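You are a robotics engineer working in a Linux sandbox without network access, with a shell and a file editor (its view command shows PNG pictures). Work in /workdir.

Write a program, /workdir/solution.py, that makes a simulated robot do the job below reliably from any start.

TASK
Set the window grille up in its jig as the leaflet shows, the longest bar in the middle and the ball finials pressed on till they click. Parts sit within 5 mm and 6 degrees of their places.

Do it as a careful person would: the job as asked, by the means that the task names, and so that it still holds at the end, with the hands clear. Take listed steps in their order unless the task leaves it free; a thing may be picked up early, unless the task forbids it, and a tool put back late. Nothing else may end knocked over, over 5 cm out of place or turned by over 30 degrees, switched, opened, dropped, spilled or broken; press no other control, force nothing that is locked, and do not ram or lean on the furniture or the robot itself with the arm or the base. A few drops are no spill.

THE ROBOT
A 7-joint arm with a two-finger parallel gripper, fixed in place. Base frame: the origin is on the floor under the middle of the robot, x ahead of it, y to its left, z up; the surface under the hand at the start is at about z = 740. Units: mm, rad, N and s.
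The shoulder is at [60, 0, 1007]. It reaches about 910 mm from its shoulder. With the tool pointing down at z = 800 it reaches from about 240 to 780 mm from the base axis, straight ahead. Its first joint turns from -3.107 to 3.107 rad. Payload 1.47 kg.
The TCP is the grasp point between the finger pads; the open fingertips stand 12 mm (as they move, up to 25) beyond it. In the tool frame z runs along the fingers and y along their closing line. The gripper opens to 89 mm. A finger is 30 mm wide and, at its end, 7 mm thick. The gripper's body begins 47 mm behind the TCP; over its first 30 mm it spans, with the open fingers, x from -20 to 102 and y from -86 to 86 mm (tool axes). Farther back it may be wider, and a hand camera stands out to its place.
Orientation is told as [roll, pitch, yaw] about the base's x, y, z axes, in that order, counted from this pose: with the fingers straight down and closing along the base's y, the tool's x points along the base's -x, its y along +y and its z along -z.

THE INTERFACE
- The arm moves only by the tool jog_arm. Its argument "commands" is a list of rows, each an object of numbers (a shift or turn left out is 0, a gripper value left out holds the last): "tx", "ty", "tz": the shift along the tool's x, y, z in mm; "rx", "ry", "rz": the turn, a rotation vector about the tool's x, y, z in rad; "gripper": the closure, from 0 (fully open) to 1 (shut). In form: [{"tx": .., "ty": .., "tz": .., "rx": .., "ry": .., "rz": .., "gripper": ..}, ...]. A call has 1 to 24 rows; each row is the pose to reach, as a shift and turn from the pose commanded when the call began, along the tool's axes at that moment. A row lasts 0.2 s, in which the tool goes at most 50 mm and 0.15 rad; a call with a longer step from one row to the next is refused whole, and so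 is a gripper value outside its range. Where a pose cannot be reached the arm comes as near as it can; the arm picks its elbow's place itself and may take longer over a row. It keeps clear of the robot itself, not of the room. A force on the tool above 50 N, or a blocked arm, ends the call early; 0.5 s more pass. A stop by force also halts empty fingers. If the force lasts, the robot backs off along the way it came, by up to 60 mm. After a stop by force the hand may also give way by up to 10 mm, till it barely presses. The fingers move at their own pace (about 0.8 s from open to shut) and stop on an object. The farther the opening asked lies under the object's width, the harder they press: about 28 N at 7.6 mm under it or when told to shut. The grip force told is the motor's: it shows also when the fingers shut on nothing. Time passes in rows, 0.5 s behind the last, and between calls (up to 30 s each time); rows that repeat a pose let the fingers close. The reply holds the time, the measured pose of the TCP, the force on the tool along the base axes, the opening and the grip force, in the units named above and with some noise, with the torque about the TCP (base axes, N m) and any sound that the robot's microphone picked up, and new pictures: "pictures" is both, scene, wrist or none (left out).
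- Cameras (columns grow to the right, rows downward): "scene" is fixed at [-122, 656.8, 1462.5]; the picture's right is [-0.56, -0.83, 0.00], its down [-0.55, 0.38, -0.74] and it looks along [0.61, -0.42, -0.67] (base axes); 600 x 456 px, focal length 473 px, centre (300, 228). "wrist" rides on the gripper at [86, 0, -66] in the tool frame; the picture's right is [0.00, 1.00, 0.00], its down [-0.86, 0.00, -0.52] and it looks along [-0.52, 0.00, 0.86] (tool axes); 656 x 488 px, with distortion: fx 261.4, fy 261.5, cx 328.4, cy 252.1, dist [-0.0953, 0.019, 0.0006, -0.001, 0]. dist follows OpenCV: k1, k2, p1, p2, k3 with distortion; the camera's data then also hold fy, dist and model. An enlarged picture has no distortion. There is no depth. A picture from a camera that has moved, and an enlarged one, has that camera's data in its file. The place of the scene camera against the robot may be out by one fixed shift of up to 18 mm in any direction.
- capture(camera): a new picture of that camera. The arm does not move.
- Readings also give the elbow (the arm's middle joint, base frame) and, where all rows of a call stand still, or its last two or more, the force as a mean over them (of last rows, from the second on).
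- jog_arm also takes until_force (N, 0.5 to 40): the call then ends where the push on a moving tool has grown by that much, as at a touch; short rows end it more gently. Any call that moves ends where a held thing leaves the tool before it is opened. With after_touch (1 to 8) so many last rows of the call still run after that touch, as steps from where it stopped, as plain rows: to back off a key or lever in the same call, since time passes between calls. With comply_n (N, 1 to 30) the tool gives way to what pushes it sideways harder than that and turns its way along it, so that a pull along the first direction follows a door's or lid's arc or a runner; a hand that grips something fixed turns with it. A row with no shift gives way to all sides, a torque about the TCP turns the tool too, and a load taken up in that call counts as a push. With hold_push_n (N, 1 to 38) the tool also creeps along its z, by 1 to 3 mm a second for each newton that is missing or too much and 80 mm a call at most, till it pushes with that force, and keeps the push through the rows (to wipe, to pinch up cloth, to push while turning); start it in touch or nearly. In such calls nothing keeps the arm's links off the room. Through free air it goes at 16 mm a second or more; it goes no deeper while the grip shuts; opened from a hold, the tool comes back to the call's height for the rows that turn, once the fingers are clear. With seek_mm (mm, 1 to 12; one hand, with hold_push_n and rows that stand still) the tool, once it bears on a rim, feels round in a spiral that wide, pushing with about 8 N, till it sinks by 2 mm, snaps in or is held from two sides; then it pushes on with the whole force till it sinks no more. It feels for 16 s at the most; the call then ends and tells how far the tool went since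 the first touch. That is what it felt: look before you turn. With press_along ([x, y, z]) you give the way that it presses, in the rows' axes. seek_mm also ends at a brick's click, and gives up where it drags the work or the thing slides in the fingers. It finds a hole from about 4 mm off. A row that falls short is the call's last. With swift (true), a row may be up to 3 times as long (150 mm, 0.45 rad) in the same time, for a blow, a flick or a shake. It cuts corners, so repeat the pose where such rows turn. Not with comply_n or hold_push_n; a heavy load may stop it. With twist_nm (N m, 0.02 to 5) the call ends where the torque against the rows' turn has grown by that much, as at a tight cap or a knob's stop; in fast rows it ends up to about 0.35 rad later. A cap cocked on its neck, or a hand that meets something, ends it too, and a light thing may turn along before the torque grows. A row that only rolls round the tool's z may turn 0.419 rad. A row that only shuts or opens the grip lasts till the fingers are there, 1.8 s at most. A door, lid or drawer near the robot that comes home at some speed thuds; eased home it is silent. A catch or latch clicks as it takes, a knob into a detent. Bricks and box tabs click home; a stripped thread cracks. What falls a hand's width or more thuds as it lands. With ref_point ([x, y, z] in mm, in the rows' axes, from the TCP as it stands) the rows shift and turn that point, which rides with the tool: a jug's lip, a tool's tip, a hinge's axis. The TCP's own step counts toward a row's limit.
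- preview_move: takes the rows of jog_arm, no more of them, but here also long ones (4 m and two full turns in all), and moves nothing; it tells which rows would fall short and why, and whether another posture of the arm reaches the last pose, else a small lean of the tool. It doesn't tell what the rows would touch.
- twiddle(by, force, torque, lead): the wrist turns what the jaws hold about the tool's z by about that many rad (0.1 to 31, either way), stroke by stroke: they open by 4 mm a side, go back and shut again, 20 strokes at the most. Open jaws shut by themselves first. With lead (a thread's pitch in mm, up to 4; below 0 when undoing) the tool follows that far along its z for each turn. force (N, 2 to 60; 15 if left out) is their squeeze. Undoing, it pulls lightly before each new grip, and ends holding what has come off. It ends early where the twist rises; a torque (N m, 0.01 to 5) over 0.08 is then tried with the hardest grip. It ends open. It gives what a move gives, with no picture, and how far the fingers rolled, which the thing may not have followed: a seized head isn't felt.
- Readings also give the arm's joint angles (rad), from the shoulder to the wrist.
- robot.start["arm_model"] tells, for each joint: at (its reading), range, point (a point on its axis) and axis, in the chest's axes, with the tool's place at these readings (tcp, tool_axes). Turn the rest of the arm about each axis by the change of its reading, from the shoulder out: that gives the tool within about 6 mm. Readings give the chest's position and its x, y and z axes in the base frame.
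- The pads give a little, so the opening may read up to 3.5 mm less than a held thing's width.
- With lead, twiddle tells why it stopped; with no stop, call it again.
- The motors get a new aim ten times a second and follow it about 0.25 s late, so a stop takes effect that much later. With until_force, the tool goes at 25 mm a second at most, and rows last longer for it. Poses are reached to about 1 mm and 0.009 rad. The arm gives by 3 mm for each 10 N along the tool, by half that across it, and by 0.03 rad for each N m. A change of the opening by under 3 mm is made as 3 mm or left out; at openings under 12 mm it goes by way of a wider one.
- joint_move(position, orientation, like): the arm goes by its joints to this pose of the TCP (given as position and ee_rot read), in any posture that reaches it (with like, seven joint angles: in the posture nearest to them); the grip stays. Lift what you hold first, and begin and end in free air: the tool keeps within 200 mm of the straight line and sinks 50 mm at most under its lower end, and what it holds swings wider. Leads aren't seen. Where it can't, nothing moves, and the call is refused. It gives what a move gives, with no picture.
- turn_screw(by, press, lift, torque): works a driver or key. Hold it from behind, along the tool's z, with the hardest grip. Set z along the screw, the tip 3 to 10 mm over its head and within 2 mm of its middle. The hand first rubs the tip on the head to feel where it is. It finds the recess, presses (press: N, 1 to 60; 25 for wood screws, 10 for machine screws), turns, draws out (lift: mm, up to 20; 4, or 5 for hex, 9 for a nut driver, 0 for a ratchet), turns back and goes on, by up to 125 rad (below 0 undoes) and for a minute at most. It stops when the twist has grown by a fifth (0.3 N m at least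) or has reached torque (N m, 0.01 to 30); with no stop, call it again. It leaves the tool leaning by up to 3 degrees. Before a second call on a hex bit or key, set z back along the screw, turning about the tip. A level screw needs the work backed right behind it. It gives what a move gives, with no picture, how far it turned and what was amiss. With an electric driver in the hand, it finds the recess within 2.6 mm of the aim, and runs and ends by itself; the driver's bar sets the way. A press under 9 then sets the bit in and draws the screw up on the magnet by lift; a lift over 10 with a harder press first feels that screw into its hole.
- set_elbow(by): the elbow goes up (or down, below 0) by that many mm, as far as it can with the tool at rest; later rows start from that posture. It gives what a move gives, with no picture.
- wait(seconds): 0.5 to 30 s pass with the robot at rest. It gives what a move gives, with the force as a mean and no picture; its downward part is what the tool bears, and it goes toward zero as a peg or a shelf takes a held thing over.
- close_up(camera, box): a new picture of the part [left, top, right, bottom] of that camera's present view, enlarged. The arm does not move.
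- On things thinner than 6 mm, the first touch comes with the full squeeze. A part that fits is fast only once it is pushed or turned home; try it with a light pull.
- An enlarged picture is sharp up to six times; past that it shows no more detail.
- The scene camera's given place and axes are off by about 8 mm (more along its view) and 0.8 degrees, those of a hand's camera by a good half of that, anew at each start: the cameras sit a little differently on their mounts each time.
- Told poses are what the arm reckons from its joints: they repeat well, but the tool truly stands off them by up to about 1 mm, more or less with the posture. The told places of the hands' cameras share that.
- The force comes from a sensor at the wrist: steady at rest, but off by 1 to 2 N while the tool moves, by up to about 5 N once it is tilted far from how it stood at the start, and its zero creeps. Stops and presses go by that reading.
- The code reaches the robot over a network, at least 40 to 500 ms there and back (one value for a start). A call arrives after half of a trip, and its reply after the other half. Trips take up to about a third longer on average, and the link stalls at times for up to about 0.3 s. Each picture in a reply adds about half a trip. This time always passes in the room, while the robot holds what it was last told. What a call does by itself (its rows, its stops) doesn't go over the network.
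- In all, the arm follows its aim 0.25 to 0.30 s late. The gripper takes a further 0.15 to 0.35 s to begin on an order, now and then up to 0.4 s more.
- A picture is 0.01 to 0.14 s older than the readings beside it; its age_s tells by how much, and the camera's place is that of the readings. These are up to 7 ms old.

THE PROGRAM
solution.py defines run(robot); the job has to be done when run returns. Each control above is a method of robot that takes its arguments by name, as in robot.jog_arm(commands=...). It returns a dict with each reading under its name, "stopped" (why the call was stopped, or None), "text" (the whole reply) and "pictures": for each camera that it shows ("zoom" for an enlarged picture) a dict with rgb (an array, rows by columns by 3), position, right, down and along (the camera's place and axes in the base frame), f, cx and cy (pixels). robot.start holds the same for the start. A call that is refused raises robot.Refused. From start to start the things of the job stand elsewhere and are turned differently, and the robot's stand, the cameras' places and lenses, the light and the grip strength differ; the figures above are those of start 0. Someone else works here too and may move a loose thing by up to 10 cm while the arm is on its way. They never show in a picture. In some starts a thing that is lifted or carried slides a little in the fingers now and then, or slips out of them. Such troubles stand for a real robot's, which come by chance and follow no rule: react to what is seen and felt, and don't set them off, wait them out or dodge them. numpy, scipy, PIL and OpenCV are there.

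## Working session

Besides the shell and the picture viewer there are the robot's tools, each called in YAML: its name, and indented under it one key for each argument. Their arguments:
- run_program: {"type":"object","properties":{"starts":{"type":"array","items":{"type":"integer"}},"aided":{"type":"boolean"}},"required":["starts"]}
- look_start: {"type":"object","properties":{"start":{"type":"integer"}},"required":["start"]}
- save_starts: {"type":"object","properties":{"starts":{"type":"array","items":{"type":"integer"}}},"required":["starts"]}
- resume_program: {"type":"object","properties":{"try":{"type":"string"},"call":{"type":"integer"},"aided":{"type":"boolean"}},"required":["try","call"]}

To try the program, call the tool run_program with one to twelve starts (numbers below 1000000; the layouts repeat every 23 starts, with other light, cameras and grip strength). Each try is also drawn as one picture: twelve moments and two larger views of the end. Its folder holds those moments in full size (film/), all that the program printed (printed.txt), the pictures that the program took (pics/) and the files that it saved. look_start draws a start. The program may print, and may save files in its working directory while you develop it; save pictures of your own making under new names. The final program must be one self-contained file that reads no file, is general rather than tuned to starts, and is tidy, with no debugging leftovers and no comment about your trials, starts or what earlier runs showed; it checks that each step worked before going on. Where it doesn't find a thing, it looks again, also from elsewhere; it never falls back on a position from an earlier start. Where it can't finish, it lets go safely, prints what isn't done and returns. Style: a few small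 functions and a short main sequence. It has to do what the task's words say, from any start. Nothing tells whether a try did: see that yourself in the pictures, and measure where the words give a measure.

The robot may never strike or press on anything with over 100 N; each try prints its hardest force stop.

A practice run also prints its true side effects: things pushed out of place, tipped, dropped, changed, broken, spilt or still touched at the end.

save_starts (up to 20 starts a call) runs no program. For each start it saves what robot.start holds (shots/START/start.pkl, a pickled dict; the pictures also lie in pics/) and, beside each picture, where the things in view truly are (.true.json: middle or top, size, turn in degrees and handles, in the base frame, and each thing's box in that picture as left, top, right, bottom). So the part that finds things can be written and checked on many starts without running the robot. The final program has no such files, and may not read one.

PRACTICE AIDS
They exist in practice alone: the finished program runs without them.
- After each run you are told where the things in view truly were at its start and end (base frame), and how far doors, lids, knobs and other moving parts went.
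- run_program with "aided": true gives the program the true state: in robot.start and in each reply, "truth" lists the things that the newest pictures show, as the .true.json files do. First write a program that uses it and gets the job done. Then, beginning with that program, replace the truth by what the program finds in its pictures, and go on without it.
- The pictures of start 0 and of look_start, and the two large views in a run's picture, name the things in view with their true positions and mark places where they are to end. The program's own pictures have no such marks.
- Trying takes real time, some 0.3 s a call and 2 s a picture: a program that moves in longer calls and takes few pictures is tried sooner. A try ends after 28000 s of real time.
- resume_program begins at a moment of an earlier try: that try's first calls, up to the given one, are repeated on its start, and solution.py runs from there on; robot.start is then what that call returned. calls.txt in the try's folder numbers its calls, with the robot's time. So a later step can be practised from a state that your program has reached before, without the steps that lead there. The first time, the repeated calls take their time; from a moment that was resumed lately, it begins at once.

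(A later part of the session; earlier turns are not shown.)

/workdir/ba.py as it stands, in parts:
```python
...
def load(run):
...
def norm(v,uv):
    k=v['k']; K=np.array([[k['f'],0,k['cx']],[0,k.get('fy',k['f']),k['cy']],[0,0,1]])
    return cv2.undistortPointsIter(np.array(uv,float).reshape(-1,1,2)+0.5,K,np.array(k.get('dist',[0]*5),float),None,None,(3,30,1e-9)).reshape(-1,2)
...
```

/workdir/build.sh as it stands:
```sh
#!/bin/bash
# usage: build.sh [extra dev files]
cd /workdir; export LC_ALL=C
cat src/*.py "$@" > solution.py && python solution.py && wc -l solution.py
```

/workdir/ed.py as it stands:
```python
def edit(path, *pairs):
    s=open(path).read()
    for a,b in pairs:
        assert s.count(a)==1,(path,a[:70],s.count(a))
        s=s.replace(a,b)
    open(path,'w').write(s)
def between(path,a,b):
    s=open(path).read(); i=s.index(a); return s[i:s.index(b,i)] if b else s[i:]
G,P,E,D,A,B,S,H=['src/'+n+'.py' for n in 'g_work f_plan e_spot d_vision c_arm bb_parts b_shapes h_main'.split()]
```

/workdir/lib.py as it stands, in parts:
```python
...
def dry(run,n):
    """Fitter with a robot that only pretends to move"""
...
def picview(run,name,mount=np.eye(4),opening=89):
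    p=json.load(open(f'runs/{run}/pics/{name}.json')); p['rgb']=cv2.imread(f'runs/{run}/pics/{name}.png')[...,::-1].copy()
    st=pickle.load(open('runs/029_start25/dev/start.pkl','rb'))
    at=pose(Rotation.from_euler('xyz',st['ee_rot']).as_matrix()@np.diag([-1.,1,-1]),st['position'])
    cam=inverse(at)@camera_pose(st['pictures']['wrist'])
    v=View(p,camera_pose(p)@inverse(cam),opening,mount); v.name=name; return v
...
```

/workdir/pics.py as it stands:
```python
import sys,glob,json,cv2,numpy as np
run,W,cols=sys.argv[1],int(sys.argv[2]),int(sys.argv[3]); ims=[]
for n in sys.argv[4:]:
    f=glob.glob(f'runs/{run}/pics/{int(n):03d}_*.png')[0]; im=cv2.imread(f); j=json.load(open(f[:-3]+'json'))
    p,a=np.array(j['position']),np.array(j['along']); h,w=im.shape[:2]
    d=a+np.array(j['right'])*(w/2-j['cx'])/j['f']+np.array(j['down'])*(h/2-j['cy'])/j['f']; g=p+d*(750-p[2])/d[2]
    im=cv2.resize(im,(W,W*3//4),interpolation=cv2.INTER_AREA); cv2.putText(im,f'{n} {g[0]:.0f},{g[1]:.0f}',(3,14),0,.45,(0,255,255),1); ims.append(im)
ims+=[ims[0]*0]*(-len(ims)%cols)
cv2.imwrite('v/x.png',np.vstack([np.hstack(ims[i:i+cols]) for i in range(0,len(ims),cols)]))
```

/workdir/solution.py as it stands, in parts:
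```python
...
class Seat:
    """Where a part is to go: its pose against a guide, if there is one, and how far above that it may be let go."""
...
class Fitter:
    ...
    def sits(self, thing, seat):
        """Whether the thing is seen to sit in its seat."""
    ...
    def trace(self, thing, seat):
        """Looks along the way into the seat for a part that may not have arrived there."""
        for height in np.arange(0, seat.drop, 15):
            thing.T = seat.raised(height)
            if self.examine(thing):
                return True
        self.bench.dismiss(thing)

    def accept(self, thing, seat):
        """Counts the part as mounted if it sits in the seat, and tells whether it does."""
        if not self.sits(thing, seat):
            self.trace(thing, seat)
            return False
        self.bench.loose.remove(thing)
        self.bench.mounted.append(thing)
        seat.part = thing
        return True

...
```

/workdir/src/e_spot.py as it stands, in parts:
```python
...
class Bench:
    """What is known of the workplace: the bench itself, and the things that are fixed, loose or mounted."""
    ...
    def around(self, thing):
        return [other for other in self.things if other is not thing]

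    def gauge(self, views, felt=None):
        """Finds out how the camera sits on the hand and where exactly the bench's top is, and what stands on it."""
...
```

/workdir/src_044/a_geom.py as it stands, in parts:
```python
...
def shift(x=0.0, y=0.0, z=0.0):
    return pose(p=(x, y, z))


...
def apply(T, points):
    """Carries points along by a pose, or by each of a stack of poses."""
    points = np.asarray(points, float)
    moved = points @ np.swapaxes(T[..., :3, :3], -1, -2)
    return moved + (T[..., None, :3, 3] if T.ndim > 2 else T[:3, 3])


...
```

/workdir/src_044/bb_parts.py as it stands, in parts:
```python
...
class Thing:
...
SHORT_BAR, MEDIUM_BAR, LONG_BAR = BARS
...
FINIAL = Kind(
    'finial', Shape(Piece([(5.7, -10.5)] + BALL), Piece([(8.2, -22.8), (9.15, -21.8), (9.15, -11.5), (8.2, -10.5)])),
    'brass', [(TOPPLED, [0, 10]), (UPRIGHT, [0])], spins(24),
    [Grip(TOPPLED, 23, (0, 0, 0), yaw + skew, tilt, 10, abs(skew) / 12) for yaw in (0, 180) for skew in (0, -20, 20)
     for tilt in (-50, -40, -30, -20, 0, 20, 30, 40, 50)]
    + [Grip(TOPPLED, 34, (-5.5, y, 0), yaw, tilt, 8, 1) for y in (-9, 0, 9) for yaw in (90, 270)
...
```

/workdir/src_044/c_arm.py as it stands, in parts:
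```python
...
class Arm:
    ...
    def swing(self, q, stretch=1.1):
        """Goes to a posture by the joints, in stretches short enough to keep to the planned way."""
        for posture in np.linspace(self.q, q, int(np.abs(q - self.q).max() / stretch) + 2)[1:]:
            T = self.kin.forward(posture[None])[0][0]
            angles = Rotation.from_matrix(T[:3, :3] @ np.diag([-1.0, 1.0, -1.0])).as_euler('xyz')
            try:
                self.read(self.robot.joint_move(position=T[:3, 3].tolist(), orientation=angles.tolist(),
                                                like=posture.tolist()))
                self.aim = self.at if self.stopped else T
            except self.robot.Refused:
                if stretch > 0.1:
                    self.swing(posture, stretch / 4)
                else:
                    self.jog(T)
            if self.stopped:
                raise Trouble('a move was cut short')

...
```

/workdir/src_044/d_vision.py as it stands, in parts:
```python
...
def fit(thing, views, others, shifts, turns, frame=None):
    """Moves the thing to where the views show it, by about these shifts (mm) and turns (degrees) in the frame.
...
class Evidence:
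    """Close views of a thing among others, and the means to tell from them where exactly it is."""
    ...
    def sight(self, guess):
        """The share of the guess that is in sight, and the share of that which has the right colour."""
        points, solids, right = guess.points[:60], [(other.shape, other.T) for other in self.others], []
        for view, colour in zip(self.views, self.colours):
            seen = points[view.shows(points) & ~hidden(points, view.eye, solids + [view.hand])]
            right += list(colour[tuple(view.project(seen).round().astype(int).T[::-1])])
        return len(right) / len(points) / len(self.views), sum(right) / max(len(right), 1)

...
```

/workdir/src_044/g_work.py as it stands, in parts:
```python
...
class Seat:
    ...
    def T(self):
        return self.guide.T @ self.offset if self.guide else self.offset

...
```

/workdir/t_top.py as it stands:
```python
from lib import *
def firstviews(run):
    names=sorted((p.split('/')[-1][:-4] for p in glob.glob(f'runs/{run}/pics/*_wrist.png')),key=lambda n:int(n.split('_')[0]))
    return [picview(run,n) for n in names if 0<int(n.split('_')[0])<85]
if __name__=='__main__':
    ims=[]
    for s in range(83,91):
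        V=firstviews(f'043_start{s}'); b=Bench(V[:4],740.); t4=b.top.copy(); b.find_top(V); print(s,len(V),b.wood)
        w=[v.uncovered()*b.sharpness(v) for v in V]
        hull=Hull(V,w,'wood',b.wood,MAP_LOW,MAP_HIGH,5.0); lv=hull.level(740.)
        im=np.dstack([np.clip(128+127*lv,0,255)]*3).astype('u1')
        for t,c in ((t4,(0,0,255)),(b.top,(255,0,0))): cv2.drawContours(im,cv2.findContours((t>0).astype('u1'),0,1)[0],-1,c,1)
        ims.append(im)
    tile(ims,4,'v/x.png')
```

run_program:
  starts: [86,91,92,93,94,95,96,97]

```text
start 86: the program ran to its end; ended at 2598 s after 1518 calls; force stops 0; side effects: none; picture: runs/044_start86/film.png
truly, at the start (base frame, mm): punched rail middle [500.0, -380.0, 766.0], turned -90.0 degrees; punched rail middle [555.0, -380.0, 766.0], turned -90.0 degrees; punched rail middle [610.0, -380.0, 766.0], turned -90.0 degrees; short square bar middle [605.0, 179.0, 844.0], turned -90.0 degrees; medium square bar middle [605.0, 323.0, 857.0], turned -90.0 degrees; long square bar middle [605.0, 371.0, 869.0], turned -90.0 degrees; medium square bar middle [605.0, 275.0, 857.0], turned -90.0 degrees; short square bar middle [605.0, 227.0, 844.0], turned -90.0 degrees; knuckled sleeve middle [446.0, 173.0, 770.0], turned -128.0 degrees; knuckled sleeve middle [670.0, 153.0, 770.0], turned -129.0 degrees; knuckled sleeve middle [396.0, 20.0, 770.0], turned 129.0 degrees; scroll ring middle [455.0, 388.0, 763.0], turned -49.0 degrees; scroll ring middle [649.0, 67.0, 763.0], turned -4.0 degrees; scroll ring middle [583.0, -155.0, 748.0], turned 61.0 degrees; scroll ring middle [431.0, 443.0, 763.0], turned -21.0 degrees; ball finial middle [664.0, -93.0, 750.0], turned -179.0 degrees
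truly, at the end (base frame, mm): punched rail middle [510.0, -51.0, 788.0], turned -90.0 degrees; punched rail middle [511.0, -50.0, 910.0], turned -90.0 degrees; punched rail middle [511.0, -50.0, 856.0], turned 90.0 degrees; short square bar middle [510.0, -167.0, 845.0], turned -180.0 degrees; medium square bar middle [510.0, 8.0, 857.0], turned 179.0 degrees; long square bar middle [510.0, -50.0, 869.0], turned -89.0 degrees; medium square bar middle [510.0, -108.0, 857.0], turned 180.0 degrees; short square bar middle [510.0, 66.0, 845.0], turned 180.0 degrees; knuckled sleeve middle [509.0, -166.0, 822.0], turned 171.0 degrees; knuckled sleeve middle [511.0, -50.0, 822.0], turned 7.0 degrees; knuckled sleeve middle [510.0, 66.0, 822.0], turned 83.0 degrees; scroll ring middle [512.0, -20.0, 883.0], turned 90.0 degrees; scroll ring middle [511.0, -139.0, 883.0], turned -90.0 degrees; scroll ring middle [511.0, 36.0, 883.0], turned 90.0 degrees; scroll ring middle [508.0, -79.0, 883.0], turned -90.0 degrees; ball finial middle [510.0, -108.0, 966.0], turned -90.0 degrees
Trying again: the sleeve has slipped out.
Trying again: a move was cut short.
Trying again: the ring does not go in as it is held.
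Trying again: the finial is not where it was.

start 91: the program ran to its end; ended at 2338 s after 1374 calls; force stops 0; side effects: none; picture: runs/044_start91/film.png
truly, at the start (base frame, mm): punched rail middle [696.0, 93.0, 766.0], turned -44.0 degrees; punched rail middle [728.0, 124.0, 766.0], turned -44.0 degrees; punched rail middle [775.0, 163.0, 766.0], turned -44.0 degrees; short square bar middle [372.0, 554.0, 844.0], turned -45.0 degrees; medium square bar middle [270.0, 656.0, 857.0], turned -45.0 degrees; long square bar middle [236.0, 690.0, 869.0], turned -45.0 degrees; medium square bar middle [304.0, 622.0, 857.0], turned -45.0 degrees; short square bar middle [338.0, 588.0, 844.0], turned -45.0 degrees; knuckled sleeve middle [154.0, 352.0, 770.0], turned 127.0 degrees; knuckled sleeve middle [161.0, 646.0, 770.0], turned 99.0 degrees; knuckled sleeve middle [255.0, 256.0, 770.0], turned 55.0 degrees; scroll ring middle [381.0, 616.0, 763.0], turned 27.0 degrees; scroll ring middle [337.0, 484.0, 748.0], turned -132.0 degrees; scroll ring middle [483.0, 193.0, 763.0], turned 22.0 degrees; scroll ring middle [520.0, 354.0, 763.0], turned 162.0 degrees; ball finial middle [340.0, 361.0, 750.0], turned -65.0 degrees
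truly, at the end (base frame, mm): punched rail middle [467.0, 326.0, 910.0], turned 135.0 degrees; punched rail middle [467.0, 326.0, 856.0], turned 135.0 degrees; punched rail middle [467.0, 325.0, 788.0], turned -45.0 degrees; short square bar middle [549.0, 244.0, 845.0], turned -135.0 degrees; medium square bar middle [426.0, 366.0, 857.0], turned 45.0 degrees; long square bar middle [467.0, 326.0, 870.0], turned -45.0 degrees; medium square bar middle [508.0, 284.0, 857.0], turned -135.0 degrees; short square bar middle [385.0, 407.0, 844.0], turned -135.0 degrees; knuckled sleeve middle [549.0, 243.0, 822.0], turned 23.0 degrees; knuckled sleeve middle [385.0, 407.0, 822.0], turned 34.0 degrees; knuckled sleeve middle [467.0, 326.0, 822.0], turned 161.0 degrees; scroll ring middle [487.0, 307.0, 883.0], turned -44.0 degrees; scroll ring middle [406.0, 388.0, 883.0], turned -44.0 degrees; scroll ring middle [447.0, 346.0, 883.0], turned 135.0 degrees; scroll ring middle [529.0, 265.0, 883.0], turned 135.0 degrees; ball finial middle [466.0, 326.0, 991.0], turned 105.0 degrees

start 92: the program ran to its end; ended at 2260 s after 1241 calls; force stops 0; side effects: none; picture: runs/044_start92/film.png
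truly, at the start (base frame, mm): punched rail middle [764.0, 9.0, 766.0], turned -46.0 degrees; punched rail middle [802.0, 47.0, 766.0], turned -46.0 degrees; punched rail middle [841.0, 92.0, 766.0], turned -45.0 degrees; short square bar middle [443.0, 484.0, 844.0], turned -45.0 degrees; medium square bar middle [341.0, 586.0, 857.0], turned -45.0 degrees; long square bar middle [307.0, 619.0, 869.0], turned -45.0 degrees; medium square bar middle [375.0, 552.0, 857.0], turned -45.0 degrees; short square bar middle [409.0, 518.0, 844.0], turned -45.0 degrees; knuckled sleeve middle [472.0, 512.0, 770.0], turned 99.0 degrees; knuckled sleeve middle [594.0, 313.0, 770.0], turned 32.0 degrees; knuckled sleeve middle [477.0, 143.0, 770.0], turned -172.0 degrees; scroll ring middle [237.0, 559.0, 763.0], turned -65.0 degrees; scroll ring middle [334.0, 338.0, 763.0], turned 146.0 degrees; scroll ring middle [551.0, 523.0, 763.0], turned 19.0 degrees; scroll ring middle [257.0, 254.0, 763.0], turned 78.0 degrees; ball finial middle [388.0, 139.0, 750.0], turned 171.0 degrees
truly, at the end (base frame, mm): punched rail middle [537.0, 255.0, 856.0], turned 135.0 degrees; punched rail middle [538.0, 255.0, 910.0], turned 135.0 degrees; punched rail middle [537.0, 254.0, 788.0], turned 135.0 degrees; short square bar middle [619.0, 173.0, 844.0], turned -135.0 degrees; medium square bar middle [496.0, 296.0, 857.0], turned -135.0 degrees; long square bar middle [537.0, 254.0, 869.0], turned -45.0 degrees; medium square bar middle [579.0, 214.0, 857.0], turned -135.0 degrees; short square bar middle [455.0, 337.0, 844.0], turned -135.0 degrees; knuckled sleeve middle [455.0, 337.0, 822.0], turned 0.0 degrees; knuckled sleeve middle [538.0, 255.0, 822.0], turned 153.0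 degrees; knuckled sleeve middle [620.0, 174.0, 822.0], turned 159.0 degrees; scroll ring middle [600.0, 195.0, 883.0], turned 135.0 degrees; scroll ring middle [475.0, 317.0, 883.0], turned -45.0 degrees; scroll ring middle [516.0, 276.0, 883.0], turned 135.0 degrees; scroll ring middle [560.0, 234.0, 883.0], turned -45.0 degrees; ball finial middle [456.0, 337.0, 941.0], turned 105.0 degrees

start 93: the program ran to its end; ended at 2818 s after 1433 calls; force stops 0; side effects: none; picture: runs/044_start93/film.png
truly, at the start (base frame, mm): punched rail middle [622.0, 156.0, 766.0], turned -45.0 degrees; punched rail middle [661.0, 195.0, 766.0], turned -45.0 degrees; punched rail middle [700.0, 233.0, 766.0], turned -45.0 degrees; short square bar middle [301.0, 625.0, 844.0], turned -45.0 degrees; medium square bar middle [199.0, 727.0, 857.0], turned -45.0 degrees; long square bar middle [165.0, 761.0, 869.0], turned -45.0 degrees; medium square bar middle [233.0, 693.0, 857.0], turned -45.0 degrees; short square bar middle [267.0, 659.0, 844.0], turned -45.0 degrees; knuckled sleeve middle [41.0, 470.0, 770.0], turned -49.0 degrees; knuckled sleeve middle [175.0, 555.0, 770.0], turned -141.0 degrees; knuckled sleeve middle [262.0, 550.0, 770.0], turned 62.0 degrees; scroll ring middle [230.0, 470.0, 763.0], turned 103.0 degrees; scroll ring middle [368.0, 498.0, 763.0], turned -58.0 degrees; scroll ring middle [241.0, 792.0, 748.0], turned -30.0 degrees; scroll ring middle [450.0, 487.0, 763.0], turned -156.0 degrees; ball finial middle [449.0, 395.0, 763.0], turned -66.0 degrees
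truly, at the end (base frame, mm): punched rail middle [396.0, 396.0, 788.0], turned -45.0 degrees; punched rail middle [396.0, 396.0, 856.0], turned -45.0 degrees; punched rail middle [395.0, 396.0, 910.0], turned 135.0 degrees; short square bar middle [478.0, 314.0, 844.0], turned -135.0 degrees; medium square bar middle [355.0, 437.0, 857.0], turned -45.0 degrees; long square bar middle [396.0, 396.0, 869.0], turned 45.0 degrees; medium square bar middle [437.0, 355.0, 857.0], turned 135.0 degrees; short square bar middle [314.0, 478.0, 844.0], turned 45.0 degrees; knuckled sleeve middle [478.0, 314.0, 822.0], turned -148.0 degrees; knuckled sleeve middle [314.0, 478.0, 822.0], turned -54.0 degrees; knuckled sleeve middle [396.0, 396.0, 822.0], turned 131.0 degrees; scroll ring middle [375.0, 417.0, 883.0], turned -45.0 degrees; scroll ring middle [417.0, 376.0, 883.0], turned 134.0 degrees; scroll ring middle [334.0, 457.0, 883.0], turned -45.0 degrees; scroll ring middle [457.0, 335.0, 883.0], turned 135.0 degrees; ball finial middle [314.0, 478.0, 941.0], turned 149.0 degrees
Trying again: the finial has slipped out.

start 94: the program ran to its end; ended at 3733 s after 1930 calls; force stops 0; side effects: none; picture: runs/044_start94/film.png
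truly, at the start (base frame, mm): punched rail middle [443.0, -383.0, 766.0], turned -88.0 degrees; punched rail middle [497.0, -381.0, 766.0], turned -92.0 degrees; punched rail middle [552.0, -381.0, 766.0], turned -92.0 degrees; short square bar middle [555.0, 179.0, 844.0], turned -90.0 degrees; medium square bar middle [555.0, 323.0, 857.0], turned -90.0 degrees; long square bar middle [555.0, 371.0, 869.0], turned -90.0 degrees; medium square bar middle [555.0, 275.0, 857.0], turned -90.0 degrees; short square bar middle [555.0, 227.0, 844.0], turned -90.0 degrees; knuckled sleeve middle [396.0, 206.0, 770.0], turned -97.0 degrees; knuckled sleeve middle [419.0, 312.0, 770.0], turned -104.0 degrees; knuckled sleeve middle [258.0, 197.0, 770.0], turned 114.0 degrees; scroll ring middle [516.0, 105.0, 763.0], turned -115.0 degrees; scroll ring middle [552.0, 438.0, 763.0], turned 150.0 degrees; scroll ring middle [427.0, 279.0, 763.0], turned 98.0 degrees; scroll ring middle [251.0, -202.0, 763.0], turned -170.0 degrees; ball finial middle [291.0, -143.0, 750.0], turned -92.0 degrees
truly, at the end (base frame, mm): punched rail middle [460.0, -50.0, 856.0], turned 90.0 degrees; punched rail middle [459.0, -50.0, 910.0], turned 90.0 degrees; punched rail middle [460.0, -50.0, 788.0], turned -90.0 degrees; short square bar middle [460.0, 66.0, 844.0], turned -90.0 degrees; medium square bar middle [460.0, 8.0, 857.0], turned -180.0 degrees; long square bar middle [460.0, -50.0, 869.0], turned -90.0 degrees; medium square bar middle [460.0, -108.0, 857.0], turned 180.0 degrees; short square bar middle [460.0, -166.0, 844.0], turned 0.0 degrees; knuckled sleeve middle [460.0, -50.0, 822.0], turned -138.0 degrees; knuckled sleeve middle [460.0, 66.0, 822.0], turned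 -173.0 degrees; knuckled sleeve middle [460.0, -166.0, 822.0], turned 54.0 degrees; scroll ring middle [460.0, -79.0, 883.0], turned 90.0 degrees; scroll ring middle [459.0, 37.0, 883.0], turned -90.0 degrees; scroll ring middle [461.0, -137.0, 883.0], turned -90.0 degrees; scroll ring middle [461.0, -21.0, 883.0], turned -91.0 degrees; ball finial middle [460.0, -50.0, 991.0], turned 60.0 degrees
Trying again: the short bar has slipped out.
Trying again: the ring has slipped out.
Trying again: the hand was stopped on its way.
Trying again: the finial does not sit in its place.

start 95: the program ran to its end; ended at 2409 s after 1405 calls; force stops 0; side effects: none; picture: runs/044_start95/film.png
truly, at the start (base frame, mm): punched rail middle [764.0, 14.0, 766.0], turned -45.0 degrees; punched rail middle [802.0, 51.0, 766.0], turned -46.0 degrees; punched rail middle [841.0, 92.0, 766.0], turned -45.0 degrees; short square bar middle [443.0, 484.0, 844.0], turned -45.0 degrees; medium square bar middle [341.0, 586.0, 857.0], turned -45.0 degrees; long square bar middle [307.0, 619.0, 869.0], turned -45.0 degrees; medium square bar middle [375.0, 552.0, 857.0], turned -45.0 degrees; short square bar middle [409.0, 518.0, 844.0], turned -45.0 degrees; knuckled sleeve middle [147.0, 375.0, 770.0], turned -56.0 degrees; knuckled sleeve middle [635.0, 408.0, 770.0], turned -159.0 degrees; knuckled sleeve middle [390.0, 328.0, 770.0], turned 44.0 degrees; scroll ring middle [140.0, 557.0, 763.0], turned -116.0 degrees; scroll ring middle [396.0, 238.0, 763.0], turned -62.0 degrees; scroll ring middle [242.0, 317.0, 763.0], turned 50.0 degrees; scroll ring middle [382.0, 122.0, 763.0], turned 152.0 degrees; ball finial middle [458.0, 184.0, 750.0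], turned 149.0 degrees
truly, at the end (base frame, mm): punched rail middle [538.0, 255.0, 856.0], turned -45.0 degrees; punched rail middle [538.0, 255.0, 910.0], turned -45.0 degrees; punched rail middle [537.0, 255.0, 788.0], turned 135.0 degrees; short square bar middle [619.0, 173.0, 844.0], turned -135.0 degrees; medium square bar middle [497.0, 296.0, 857.0], turned -135.0 degrees; long square bar middle [538.0, 255.0, 869.0], turned -45.0 degrees; medium square bar middle [578.0, 214.0, 857.0], turned -135.0 degrees; short square bar middle [455.0, 337.0, 844.0], turned -135.0 degrees; knuckled sleeve middle [620.0, 172.0, 822.0], turned 169.0 degrees; knuckled sleeve middle [538.0, 255.0, 822.0], turned -61.0 degrees; knuckled sleeve middle [456.0, 337.0, 822.0], turned -38.0 degrees; scroll ring middle [599.0, 194.0, 883.0], turned 135.0 degrees; scroll ring middle [476.0, 315.0, 883.0], turned -46.0 degrees; scroll ring middle [558.0, 235.0, 883.0], turned -45.0 degrees; scroll ring middle [518.0, 275.0, 883.0], turned -45.0 degrees; ball finial middle [497.0, 296.0, 966.0], turned 75.0 degrees
Trying again: the finial has slipped out.

start 96: the program ran to its end; ended at 2120 s after 1316 calls; force stops 0; side effects: none; picture: runs/044_start96/film.png
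truly, at the start (base frame, mm): punched rail middle [500.0, -430.0, 766.0], turned -90.0 degrees; punched rail middle [560.0, -434.0, 766.0], turned -89.0 degrees; punched rail middle [610.0, -430.0, 766.0], turned -90.0 degrees; short square bar middle [605.0, 129.0, 844.0], turned -90.0 degrees; medium square bar middle [605.0, 273.0, 857.0], turned -90.0 degrees; long square bar middle [605.0, 321.0, 869.0], turned -90.0 degrees; medium square bar middle [605.0, 225.0, 857.0], turned -90.0 degrees; short square bar middle [605.0, 177.0, 844.0], turned -90.0 degrees; knuckled sleeve middle [601.0, -14.0, 770.0], turned -37.0 degrees; knuckled sleeve middle [740.0, 55.0, 770.0], turned 67.0 degrees; knuckled sleeve middle [402.0, -92.0, 770.0], turned -21.0 degrees; scroll ring middle [540.0, 102.0, 763.0], turned 94.0 degrees; scroll ring middle [553.0, 233.0, 763.0], turned 78.0 degrees; scroll ring middle [430.0, 51.0, 763.0], turned -71.0 degrees; scroll ring middle [326.0, 313.0, 763.0], turned -140.0 degrees; ball finial middle [637.0, -251.0, 750.0], turned -145.0 degrees
truly, at the end (base frame, mm): punched rail middle [510.0, -101.0, 788.0], turned -90.0 degrees; punched rail middle [510.0, -101.0, 856.0], turned -90.0 degrees; punched rail middle [511.0, -101.0, 910.0], turned 90.0 degrees; short square bar middle [510.0, 16.0, 845.0], turned -90.0 degrees; medium square bar middle [510.0, -159.0, 857.0], turned 180.0 degrees; long square bar middle [510.0, -101.0, 870.0], turned -90.0 degrees; medium square bar middle [510.0, -43.0, 857.0], turned -90.0 degrees; short square bar middle [510.0, -217.0, 845.0], turned 180.0 degrees; knuckled sleeve middle [510.0, -217.0, 822.0], turned -109.0 degrees; knuckled sleeve middle [510.0, 16.0, 822.0], turned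 -8.0 degrees; knuckled sleeve middle [510.0, -101.0, 822.0], turned -95.0 degrees; scroll ring middle [510.0, -131.0, 883.0], turned -91.0 degrees; scroll ring middle [510.0, -14.0, 883.0], turned 89.0 degrees; scroll ring middle [510.0, -73.0, 883.0], turned -91.0 degrees; scroll ring middle [511.0, -189.0, 883.0], turned 89.0 degrees; ball finial middle [511.0, -102.0, 991.0], turned 120.0 degrees
Trying again: the finial has slipped out.

start 97: the program ran to its end; ended at 2079 s after 1231 calls; force stops 0; side effects: none; picture: runs/044_start97/film.png
truly, at the start (base frame, mm): punched rail middle [728.0, 50.0, 766.0], turned -45.0 degrees; punched rail middle [767.0, 89.0, 766.0], turned -45.0 degrees; punched rail middle [808.0, 128.0, 766.0], turned -48.0 degrees; short square bar middle [407.0, 519.0, 844.0], turned -45.0 degrees; medium square bar middle [305.0, 621.0, 857.0], turned -45.0 degrees; long square bar middle [271.0, 655.0, 869.0], turned -45.0 degrees; medium square bar middle [339.0, 587.0, 857.0], turned -45.0 degrees; short square bar middle [373.0, 553.0, 844.0], turned -45.0 degrees; knuckled sleeve middle [134.0, 436.0, 770.0], turned -66.0 degrees; knuckled sleeve middle [281.0, 510.0, 770.0], turned 158.0 degrees; knuckled sleeve middle [213.0, 530.0, 770.0], turned -148.0 degrees; scroll ring middle [317.0, 370.0, 763.0], turned -179.0 degrees; scroll ring middle [100.0, 523.0, 763.0], turned 12.0 degrees; scroll ring middle [175.0, 571.0, 763.0], turned 139.0 degrees; scroll ring middle [362.0, 455.0, 763.0], turned 27.0 degrees; ball finial middle [545.0, 352.0, 750.0], turned -35.0 degrees
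truly, at the end (base frame, mm): punched rail middle [502.0, 290.0, 856.0], turned 135.0 degrees; punched rail middle [502.0, 290.0, 910.0], turned 135.0 degrees; punched rail middle [502.0, 290.0, 788.0], turned 135.0 degrees; short square bar middle [584.0, 208.0, 844.0], turned -135.0 degrees; medium square bar middle [461.0, 331.0, 857.0], turned -135.0 degrees; long square bar middle [502.0, 290.0, 869.0], turned -45.0 degrees; medium square bar middle [543.0, 249.0, 857.0], turned -135.0 degrees; short square bar middle [420.0, 372.0, 844.0], turned -135.0 degrees; knuckled sleeve middle [584.0, 208.0, 822.0], turned 160.0 degrees; knuckled sleeve middle [421.0, 372.0, 822.0], turned -142.0 degrees; knuckled sleeve middle [502.0, 291.0, 822.0], turned -57.0 degrees; scroll ring middle [441.0, 352.0, 883.0], turned 134.0 degrees; scroll ring middle [522.0, 270.0, 883.0], turned -45.0 degrees; scroll ring middle [563.0, 229.0, 883.0], turned -45.0 degrees; scroll ring middle [482.0, 311.0, 883.0], turned 135.0 degrees; ball finial middle [543.0, 249.0, 966.0], turned -45.0 degrees
```

```bash
cd /workdir; md5sum solution.py; cat > ends.py <<'EOF'
import sys,glob,cv2,numpy as np
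ims=[]
for d in sorted(glob.glob(f'runs/{sys.argv[1]}_start*')):
    im=cv2.imread(sorted(glob.glob(d+'/film/*.png'))[-1]); big=cv2.imread(d+'/film.png')[600:,:640].astype(int)
    m=(big[...,0]>230)&(big[...,2]>230)&(big[...,1]<40); ys,xs=np.nonzero(m)
    c=((xs.min()+xs.max())/2,(ys.min()+ys.max())/2-10) if len(xs) else (320,200)
    im=cv2.resize(cv2.getRectSubPix(im,(150,150),c),(420,420),interpolation=cv2.INTER_CUBIC)
    cv2.putText(im,d.split('start')[1],(4,20),0,.7,(0,255,255),2); ims.append(im)
ims+=[ims[0]*0]*(-len(ims)%4)
cv2.imwrite('v/ends.png',np.vstack([np.hstack(ims[i:i+4]) for i in range(0,len(ims),4)]))
EOF
python ends.py 044; python pics.py 044_start94 220 7 $(ls runs/044_start94/pics | grep zoom.png | sort -n | tail -49 | sed 's/_zoom.png//')
```

```text
39d34d5c8b5998940cdcd5a99b3cd63a  solution.py
```

View /workdir/v/ends.png

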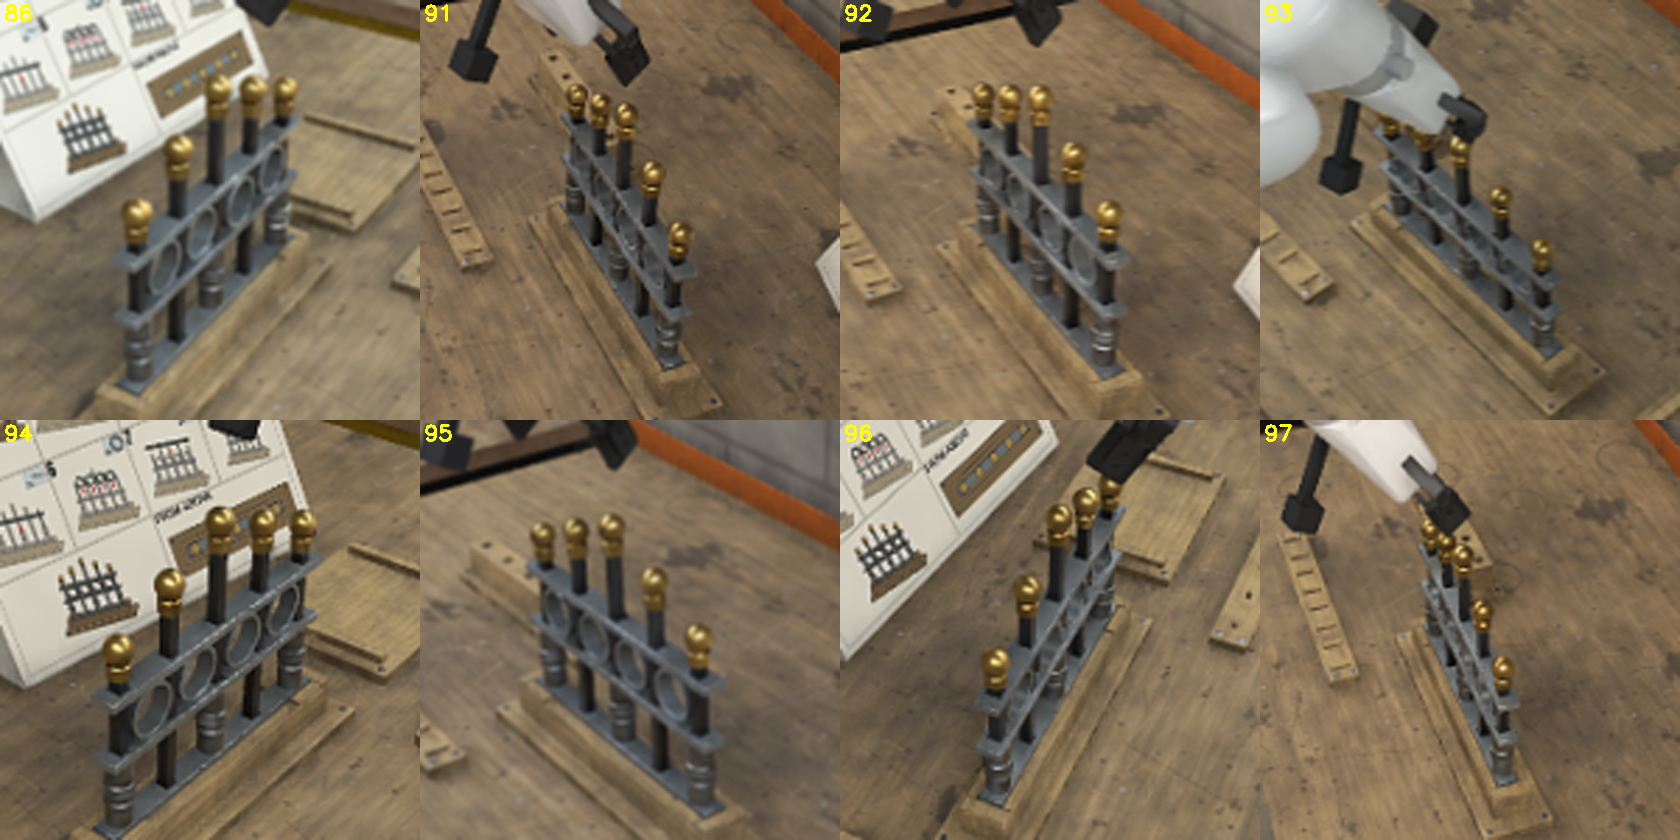

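View /workdir/v/x.png

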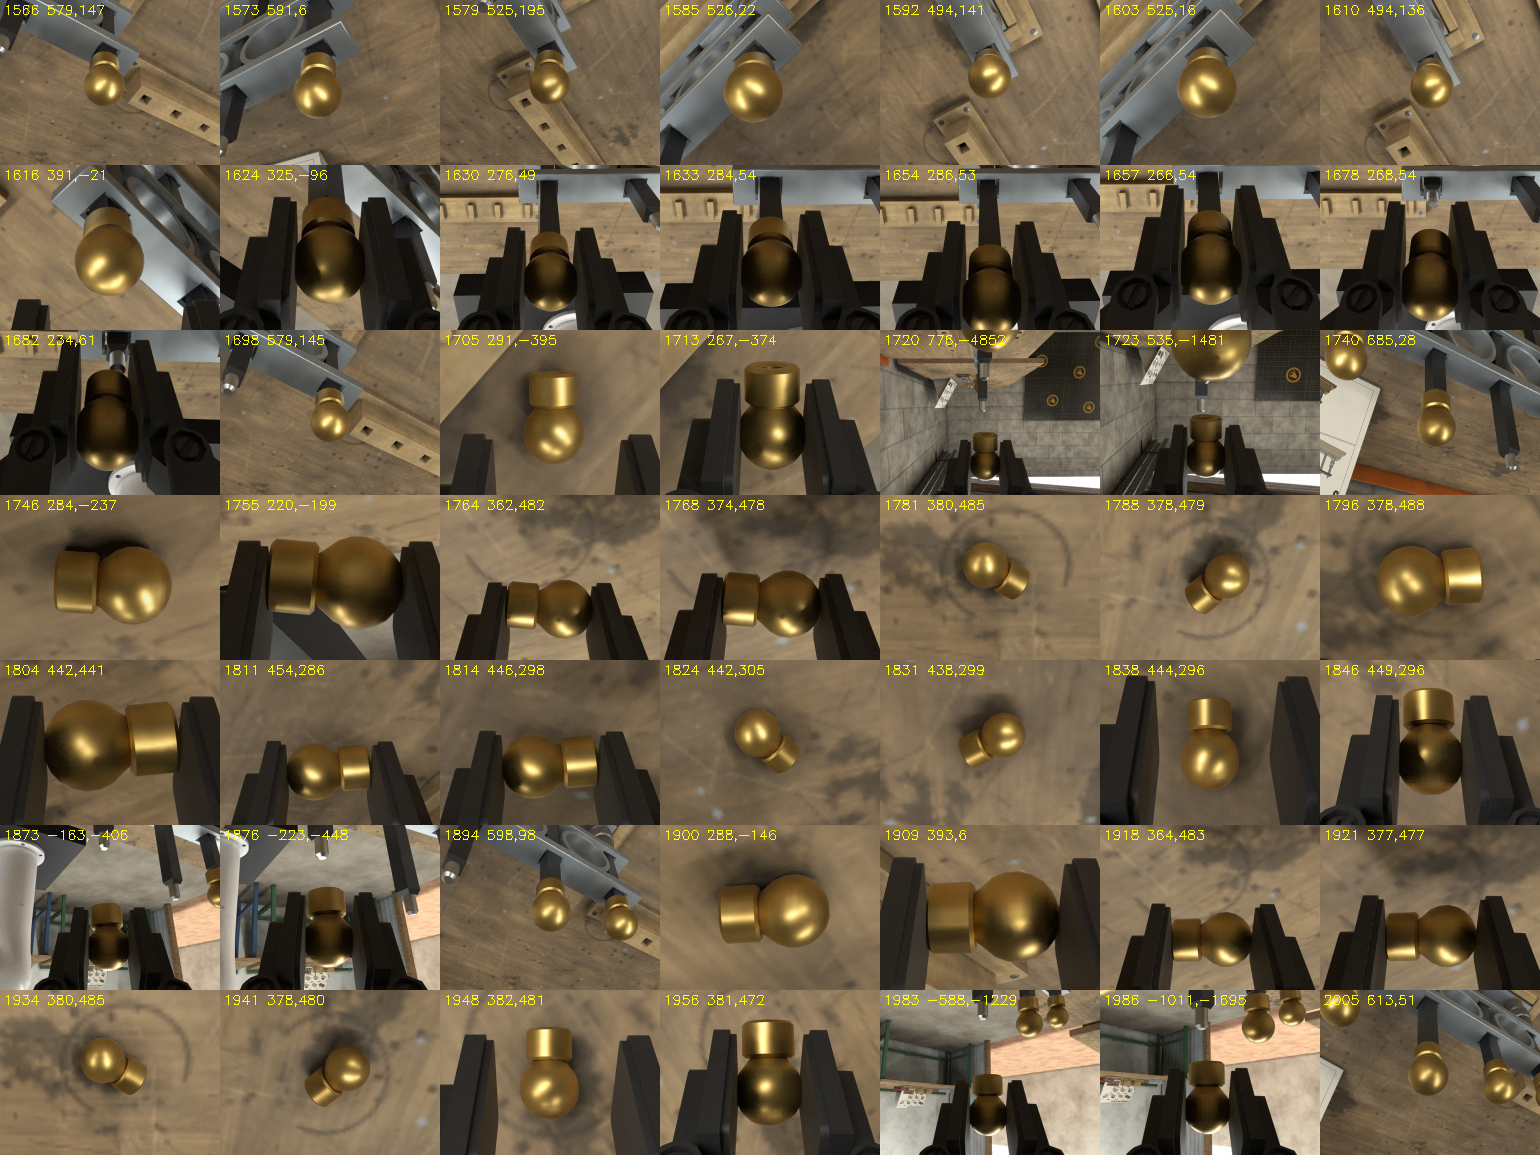

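```bash
cd /workdir; L=$(ls runs/044_start94/pics | grep zoom.png | sed 's/_zoom.png//' | sort -n | awk '$1>1370 && $1<1700' | tail -35); echo $L; python pics.py 044_start94 220 7 $L; awk '$1>1400 && $1<1640' runs/044_start94/calls.txt | awk '{printf "%s ", ($4=="close_up"? "\n"$1":C" : $4)}' | sed 's/jog_arm/J/g; s/joint_move/M/g; s/wait/w/g; s/ //g' | tr '\n' ' '
```

```text
1420 1423 1426 1429 1434 1442 1450 1453 1467 1476 1484 1491 1494 1511 1518 1528 1537 1545 1548 1566 1573 1579 1585 1592 1603 1610 1616 1624 1630 1633 1654 1657 1678 1682 1698
MMMMJw 1407:CJJJJJJw 1415:CJJJMJw 1422:CJw 1425:CJJJJJJJJJJJJJMMw 1442:CMMMMMw 1449:CJMMMMMJw 1458:CJJJJJJJw 1467:CJJJJMJw 1475:CJw 1478:CJJJJJJJJJJJJJMMMw 1496:CMMMMMw 1503:CMMMMw 1509:CMMMMw 1515:CMMMMMw 1522:CwwwMMMMMw 1532:CMMMMMw 1539:CJMMMw 1545:CJJJJJJw 1553:CJJMJw 1559:CJw 1562:CJJJJJJJJJJJJJJJJJJJw 1583:CJw 1586:CJJJJJJJJJJJJJJJJJJJw 1607:CJw 1610:CJJJJJJJJJJJMMMw 1626:CJMMMJw 1633:CJJJJJJ
```

View /workdir/v/x.png

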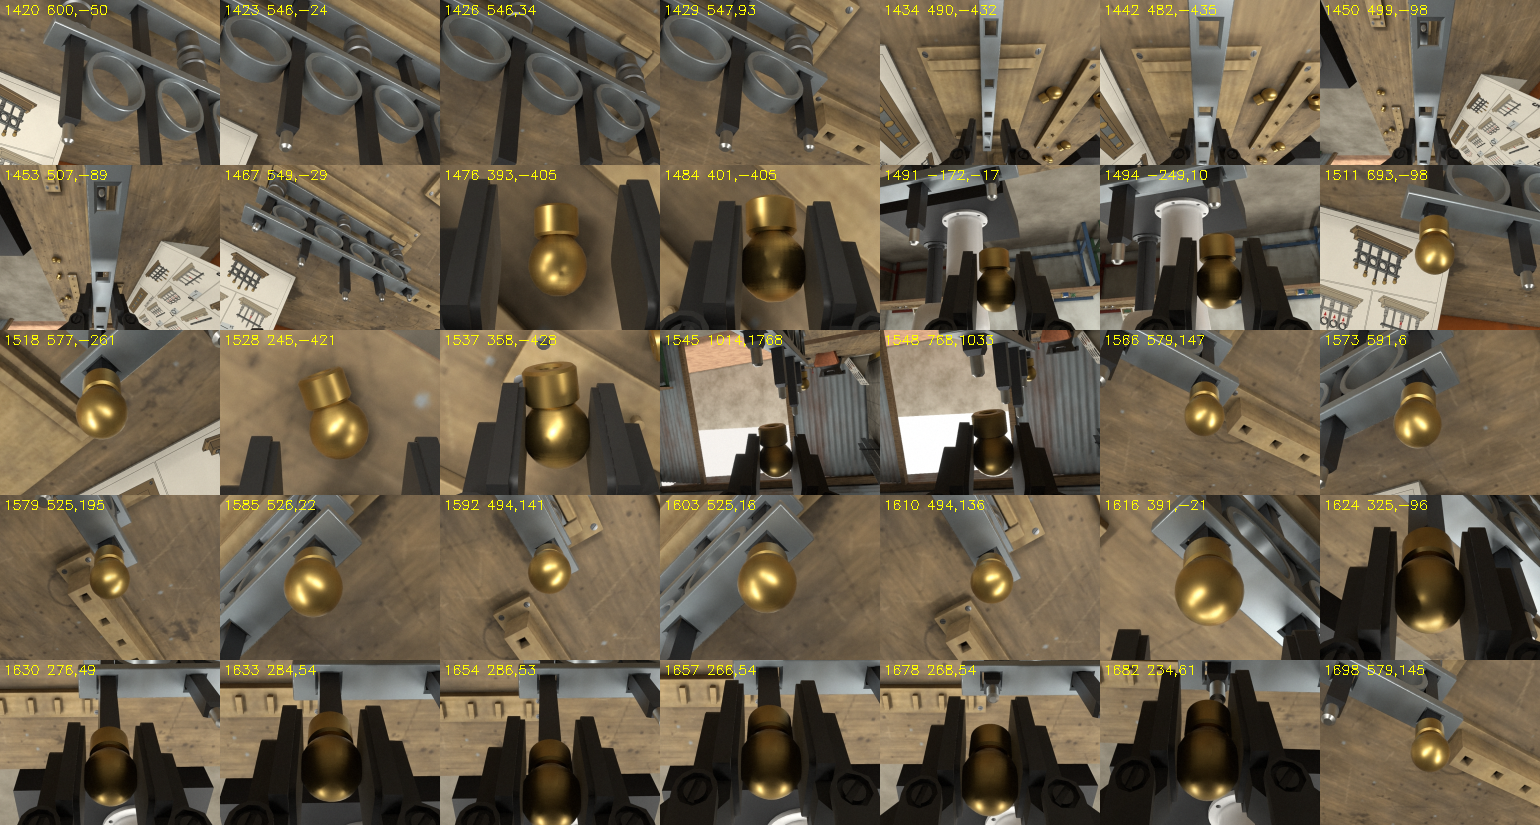

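```bash
cd /workdir && sed -n '/^class Evidence/,$p' src/d_vision.py; cat > t_94.py <<'EOF'
from t_top import *
r='044_start94'; V=firstviews(r); b=Bench(V[:4],740.); b.gauge(V,740.5); print(b.wood,b.mount[:3,3])
pickle.dump((b.wood,b.mount),open('/tmp/b94.pkl','wb'))
b.loose=[]
for names,p in ((('1566','1573','1579'),(460,66)),(('1698',),(460,66)),(('1511','1518'),(460,-166))):
    bar=Thing(SHORT_BAR,shift(*p,740+14+181)); b.mounted=[bar]; seat=bar.T@shift(z=12); views=[]
    for n in names:
        views.append(picview(r,n+'_zoom',b.mount)); t=Thing(FINIAL,seat)
        m=fit(t,views,b.around(t),(1.5,1.5,2.5),(2.5,)*3)
        print(n,round(m,2),np.abs(t.points-apply(seat,t.shape.sample)).max(0),(t.T-seat)[:3,3],Evidence(t,views,b).sight(t))
EOF
OMP_NUM_THREADS=1 python t_94.py
```

```text
class Evidence:
    """Close views of a thing among others, and the means to tell from them where exactly it is."""

    def __init__(self, thing, views, bench):
        self.thing, self.views, self.others, self.floor = thing, views, bench.around(thing), bench.height
        self.colours = [view.likeness(thing.kind.colour, bench.wood) > 0 for view in views]

    def sight(self, guess):
        """The share of the guess that is in sight, and the share of that which has the right colour."""
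        points, solids, right = guess.points[:60], [(other.shape, other.T) for other in self.others], []
        for view, colour in zip(self.views, self.colours):
            seen = points[view.shows(points) & ~hidden(points, view.eye, solids + [view.hand])]
            right += list(colour[tuple(view.project(seen).round().astype(int).T[::-1])])
        return len(right) / len(points) / len(self.views), sum(right) / max(len(right), 1)

    def credit(self, guess, match):
        """The match, lessened as far as the part would be unseen, off colour, afloat, or in the bench or a fixture."""
        if not guess.kind.grips:
            return match
        points, (seen, right) = guess.points, self.sight(guess)
        near = [(other, apply(inverse(other.T), points)) for other in self.others
                if np.linalg.norm(other.middle - guess.middle) < (other.shape.size + guess.shape.size) / 2 + 5]
        inside = [other.shape.holds(spots + 2 * UP) for other, spots in near if not other.kind.grips]
        gaps = [other.shape.tree.query(spots, distance_upper_bound=5)[0].min() for other, spots in near]
        sunk = 0 if guess.socketed else np.any(inside + [points[:, 2] < self.floor - 3.5], 0).mean()
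        afloat = min(gaps + [guess.foot[2] - self.floor]) > 5
        return match * min(seen / 0.5, 1) * min(right / 0.35, 1) - sunk - 0.15 * afloat

    def choose(self, shifts, turns):
        """Fits the thing from each of the poses that look like its own, keeps the best and returns its match."""
        guesses = [Thing(self.thing.kind, T) for T in lookalikes(self.thing)]
        matches = [fit(guess, self.views, self.others, shifts, turns) for guess in guesses]
        best = np.argmax([self.credit(guess, match) for guess, match in zip(guesses, matches)])
        self.thing.T = guesses[best].T
        return matches[best]

    def search(self):
        """Tries poses at random round that of a part which may lie askew, and keeps one that matches clearly better."""
        luck, thing, shape = np.random.default_rng(0), self.thing, self.thing.shape
        centre, extent = shift(*(shape.low + shape.high) / 2), shape.high - shape.low
        play = np.minimum(20 / np.linalg.norm(extent * (1 - np.eye(3)), axis=1), 0.35)

        def refit(guess, scale):
            return fit(guess, self.views, self.others, (scale,) * 3, np.degrees(play) * scale / 6, guess.T @ centre)

        best = self.credit(guess := Thing(thing.kind, thing.T), refit(guess, 1)) + 0.04
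        for wild in (1.6, 0.8, 0.4) * 7:
            jolt = pose(matrix(luck.normal(0, wild * play)), luck.normal(0, 0.75 * wild * np.sqrt(extent)))
            refit(guess := Thing(thing.kind, thing.T @ centre @ jolt @ inverse(centre)), 3)
            if (value := self.credit(guess, refit(guess, 1))) > best:
                best, thing.T = value, guess.T

    def weigh(self):
        """Moves the thing to where it is seen, and tells how credible it is there."""
        thing, yaw = self.thing, min(12, 500 / self.thing.shape.size)
        rise, lean = (3, yaw / 4) if thing.kind.grips else (0.1, 0.02)
        self.choose((3, 3, rise), (lean, lean, yaw))
        if thing.kind.grips and not thing.socketed:
            self.search()
        match = self.choose((1, 1, rise / 3), (lean, lean, yaw / 2))
        singly = [fit(Thing(thing.kind, thing.T), [view], self.others, (0.8,) * 3, (0.1,) * 3) for view in self.views]
        return self.credit(thing, max(match, np.mean(singly)))
[0.42 0.01] [-3.88  0.69 -3.33]
1566 0.64 [1.18 3.   0.84] [-0.91 -2.82 -0.52] (0.9666666666666667, np.float64(0.8620689655172413))
1573 0.48 [0.94 2.08 2.53] [ 0.57 -1.98 -2.32] (0.9416666666666667, np.float64(0.9292035398230089))
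1579 0.49 [0.9  2.1  2.69] [ 0.63 -2.02 -2.53] (0.9333333333333332, np.float64(0.9226190476190477))
1698 0.6 [0.55 0.63 0.36] [-0.26  0.55  0.07] (0.9666666666666667, np.float64(0.8103448275862069))
1511 0.68 [1.55 1.67 0.81] [-1.29 -1.63 -0.54] (0.9666666666666667, np.float64(0.8793103448275862))
1518 0.54 [1.1  0.91 2.51] [ 1.07 -0.87 -2.47] (0.9416666666666667, np.float64(0.911504424778761))
```

```bash
cd /workdir && python - <<'EOF'
from ed import *
edit(G,('''        """Counts the part as mounted if it sits in the seat, and tells whether it does."""
        if not self.sits(thing, seat):
            self.trace(thing, seat)
            return False
''','''        """Counts the part as mounted if it sits in the seat; a finial that has clicked need only be seen on its bar."""
        if not self.sits(thing, seat):
            near = self.trace(thing, seat) and np.linalg.norm(thing.place - seat.T[:3, 3]) < 9
            if not near or thing.kind is not FINIAL:
                return False
'''))
EOF
cat > t_acc.py <<'EOF'
from t_top import *
r='044_start94'; S=sorted(int(p[-8:-4]) for p in glob.glob('runs/042_start78/dev/s[0-9]*.pkl'))
for off in ((0,3,0),(0,4,1.5),(0,20,0)):
    f=dry('042_start78',S[-1]); b=f.bench; b.wood,b.mount=pickle.load(open('/tmp/b94.pkl','rb'))
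    bar=Thing(SHORT_BAR,shift(*off)@shift(460,66,935)); b.fixtures,b.mounted=[],[bar]; seat=Seat(FINIAL,shift(z=12),bar)
    t=Thing(FINIAL,seat.T); b.loose=[t]; V=iter([picview(r,n+'_zoom',b.mount) for n in('1585','1592')])
    f.sits=lambda *a:False; f.look=lambda *a:next(V)
    print(off,f.accept(t,seat),t.place,t in b.mounted)
EOF
OMP_NUM_THREADS=1 python t_acc.py; ./build.sh && awk 'length>120' solution.py; cp -r src src_045; cp solution.py solution_045.py; md5sum solution.py; rm -rf runs/043_start*/pics
```

```text
(0, 3, 0) True [460.4   63.94 943.95] True
(0, 4, 1.5) True [460.39  63.93 943.99] True
(0, 20, 0) False [459.77  69.72 948.34] False
1837 solution.py
f239f959ea56c9e89e307bd475cfc23f  solution.py
```

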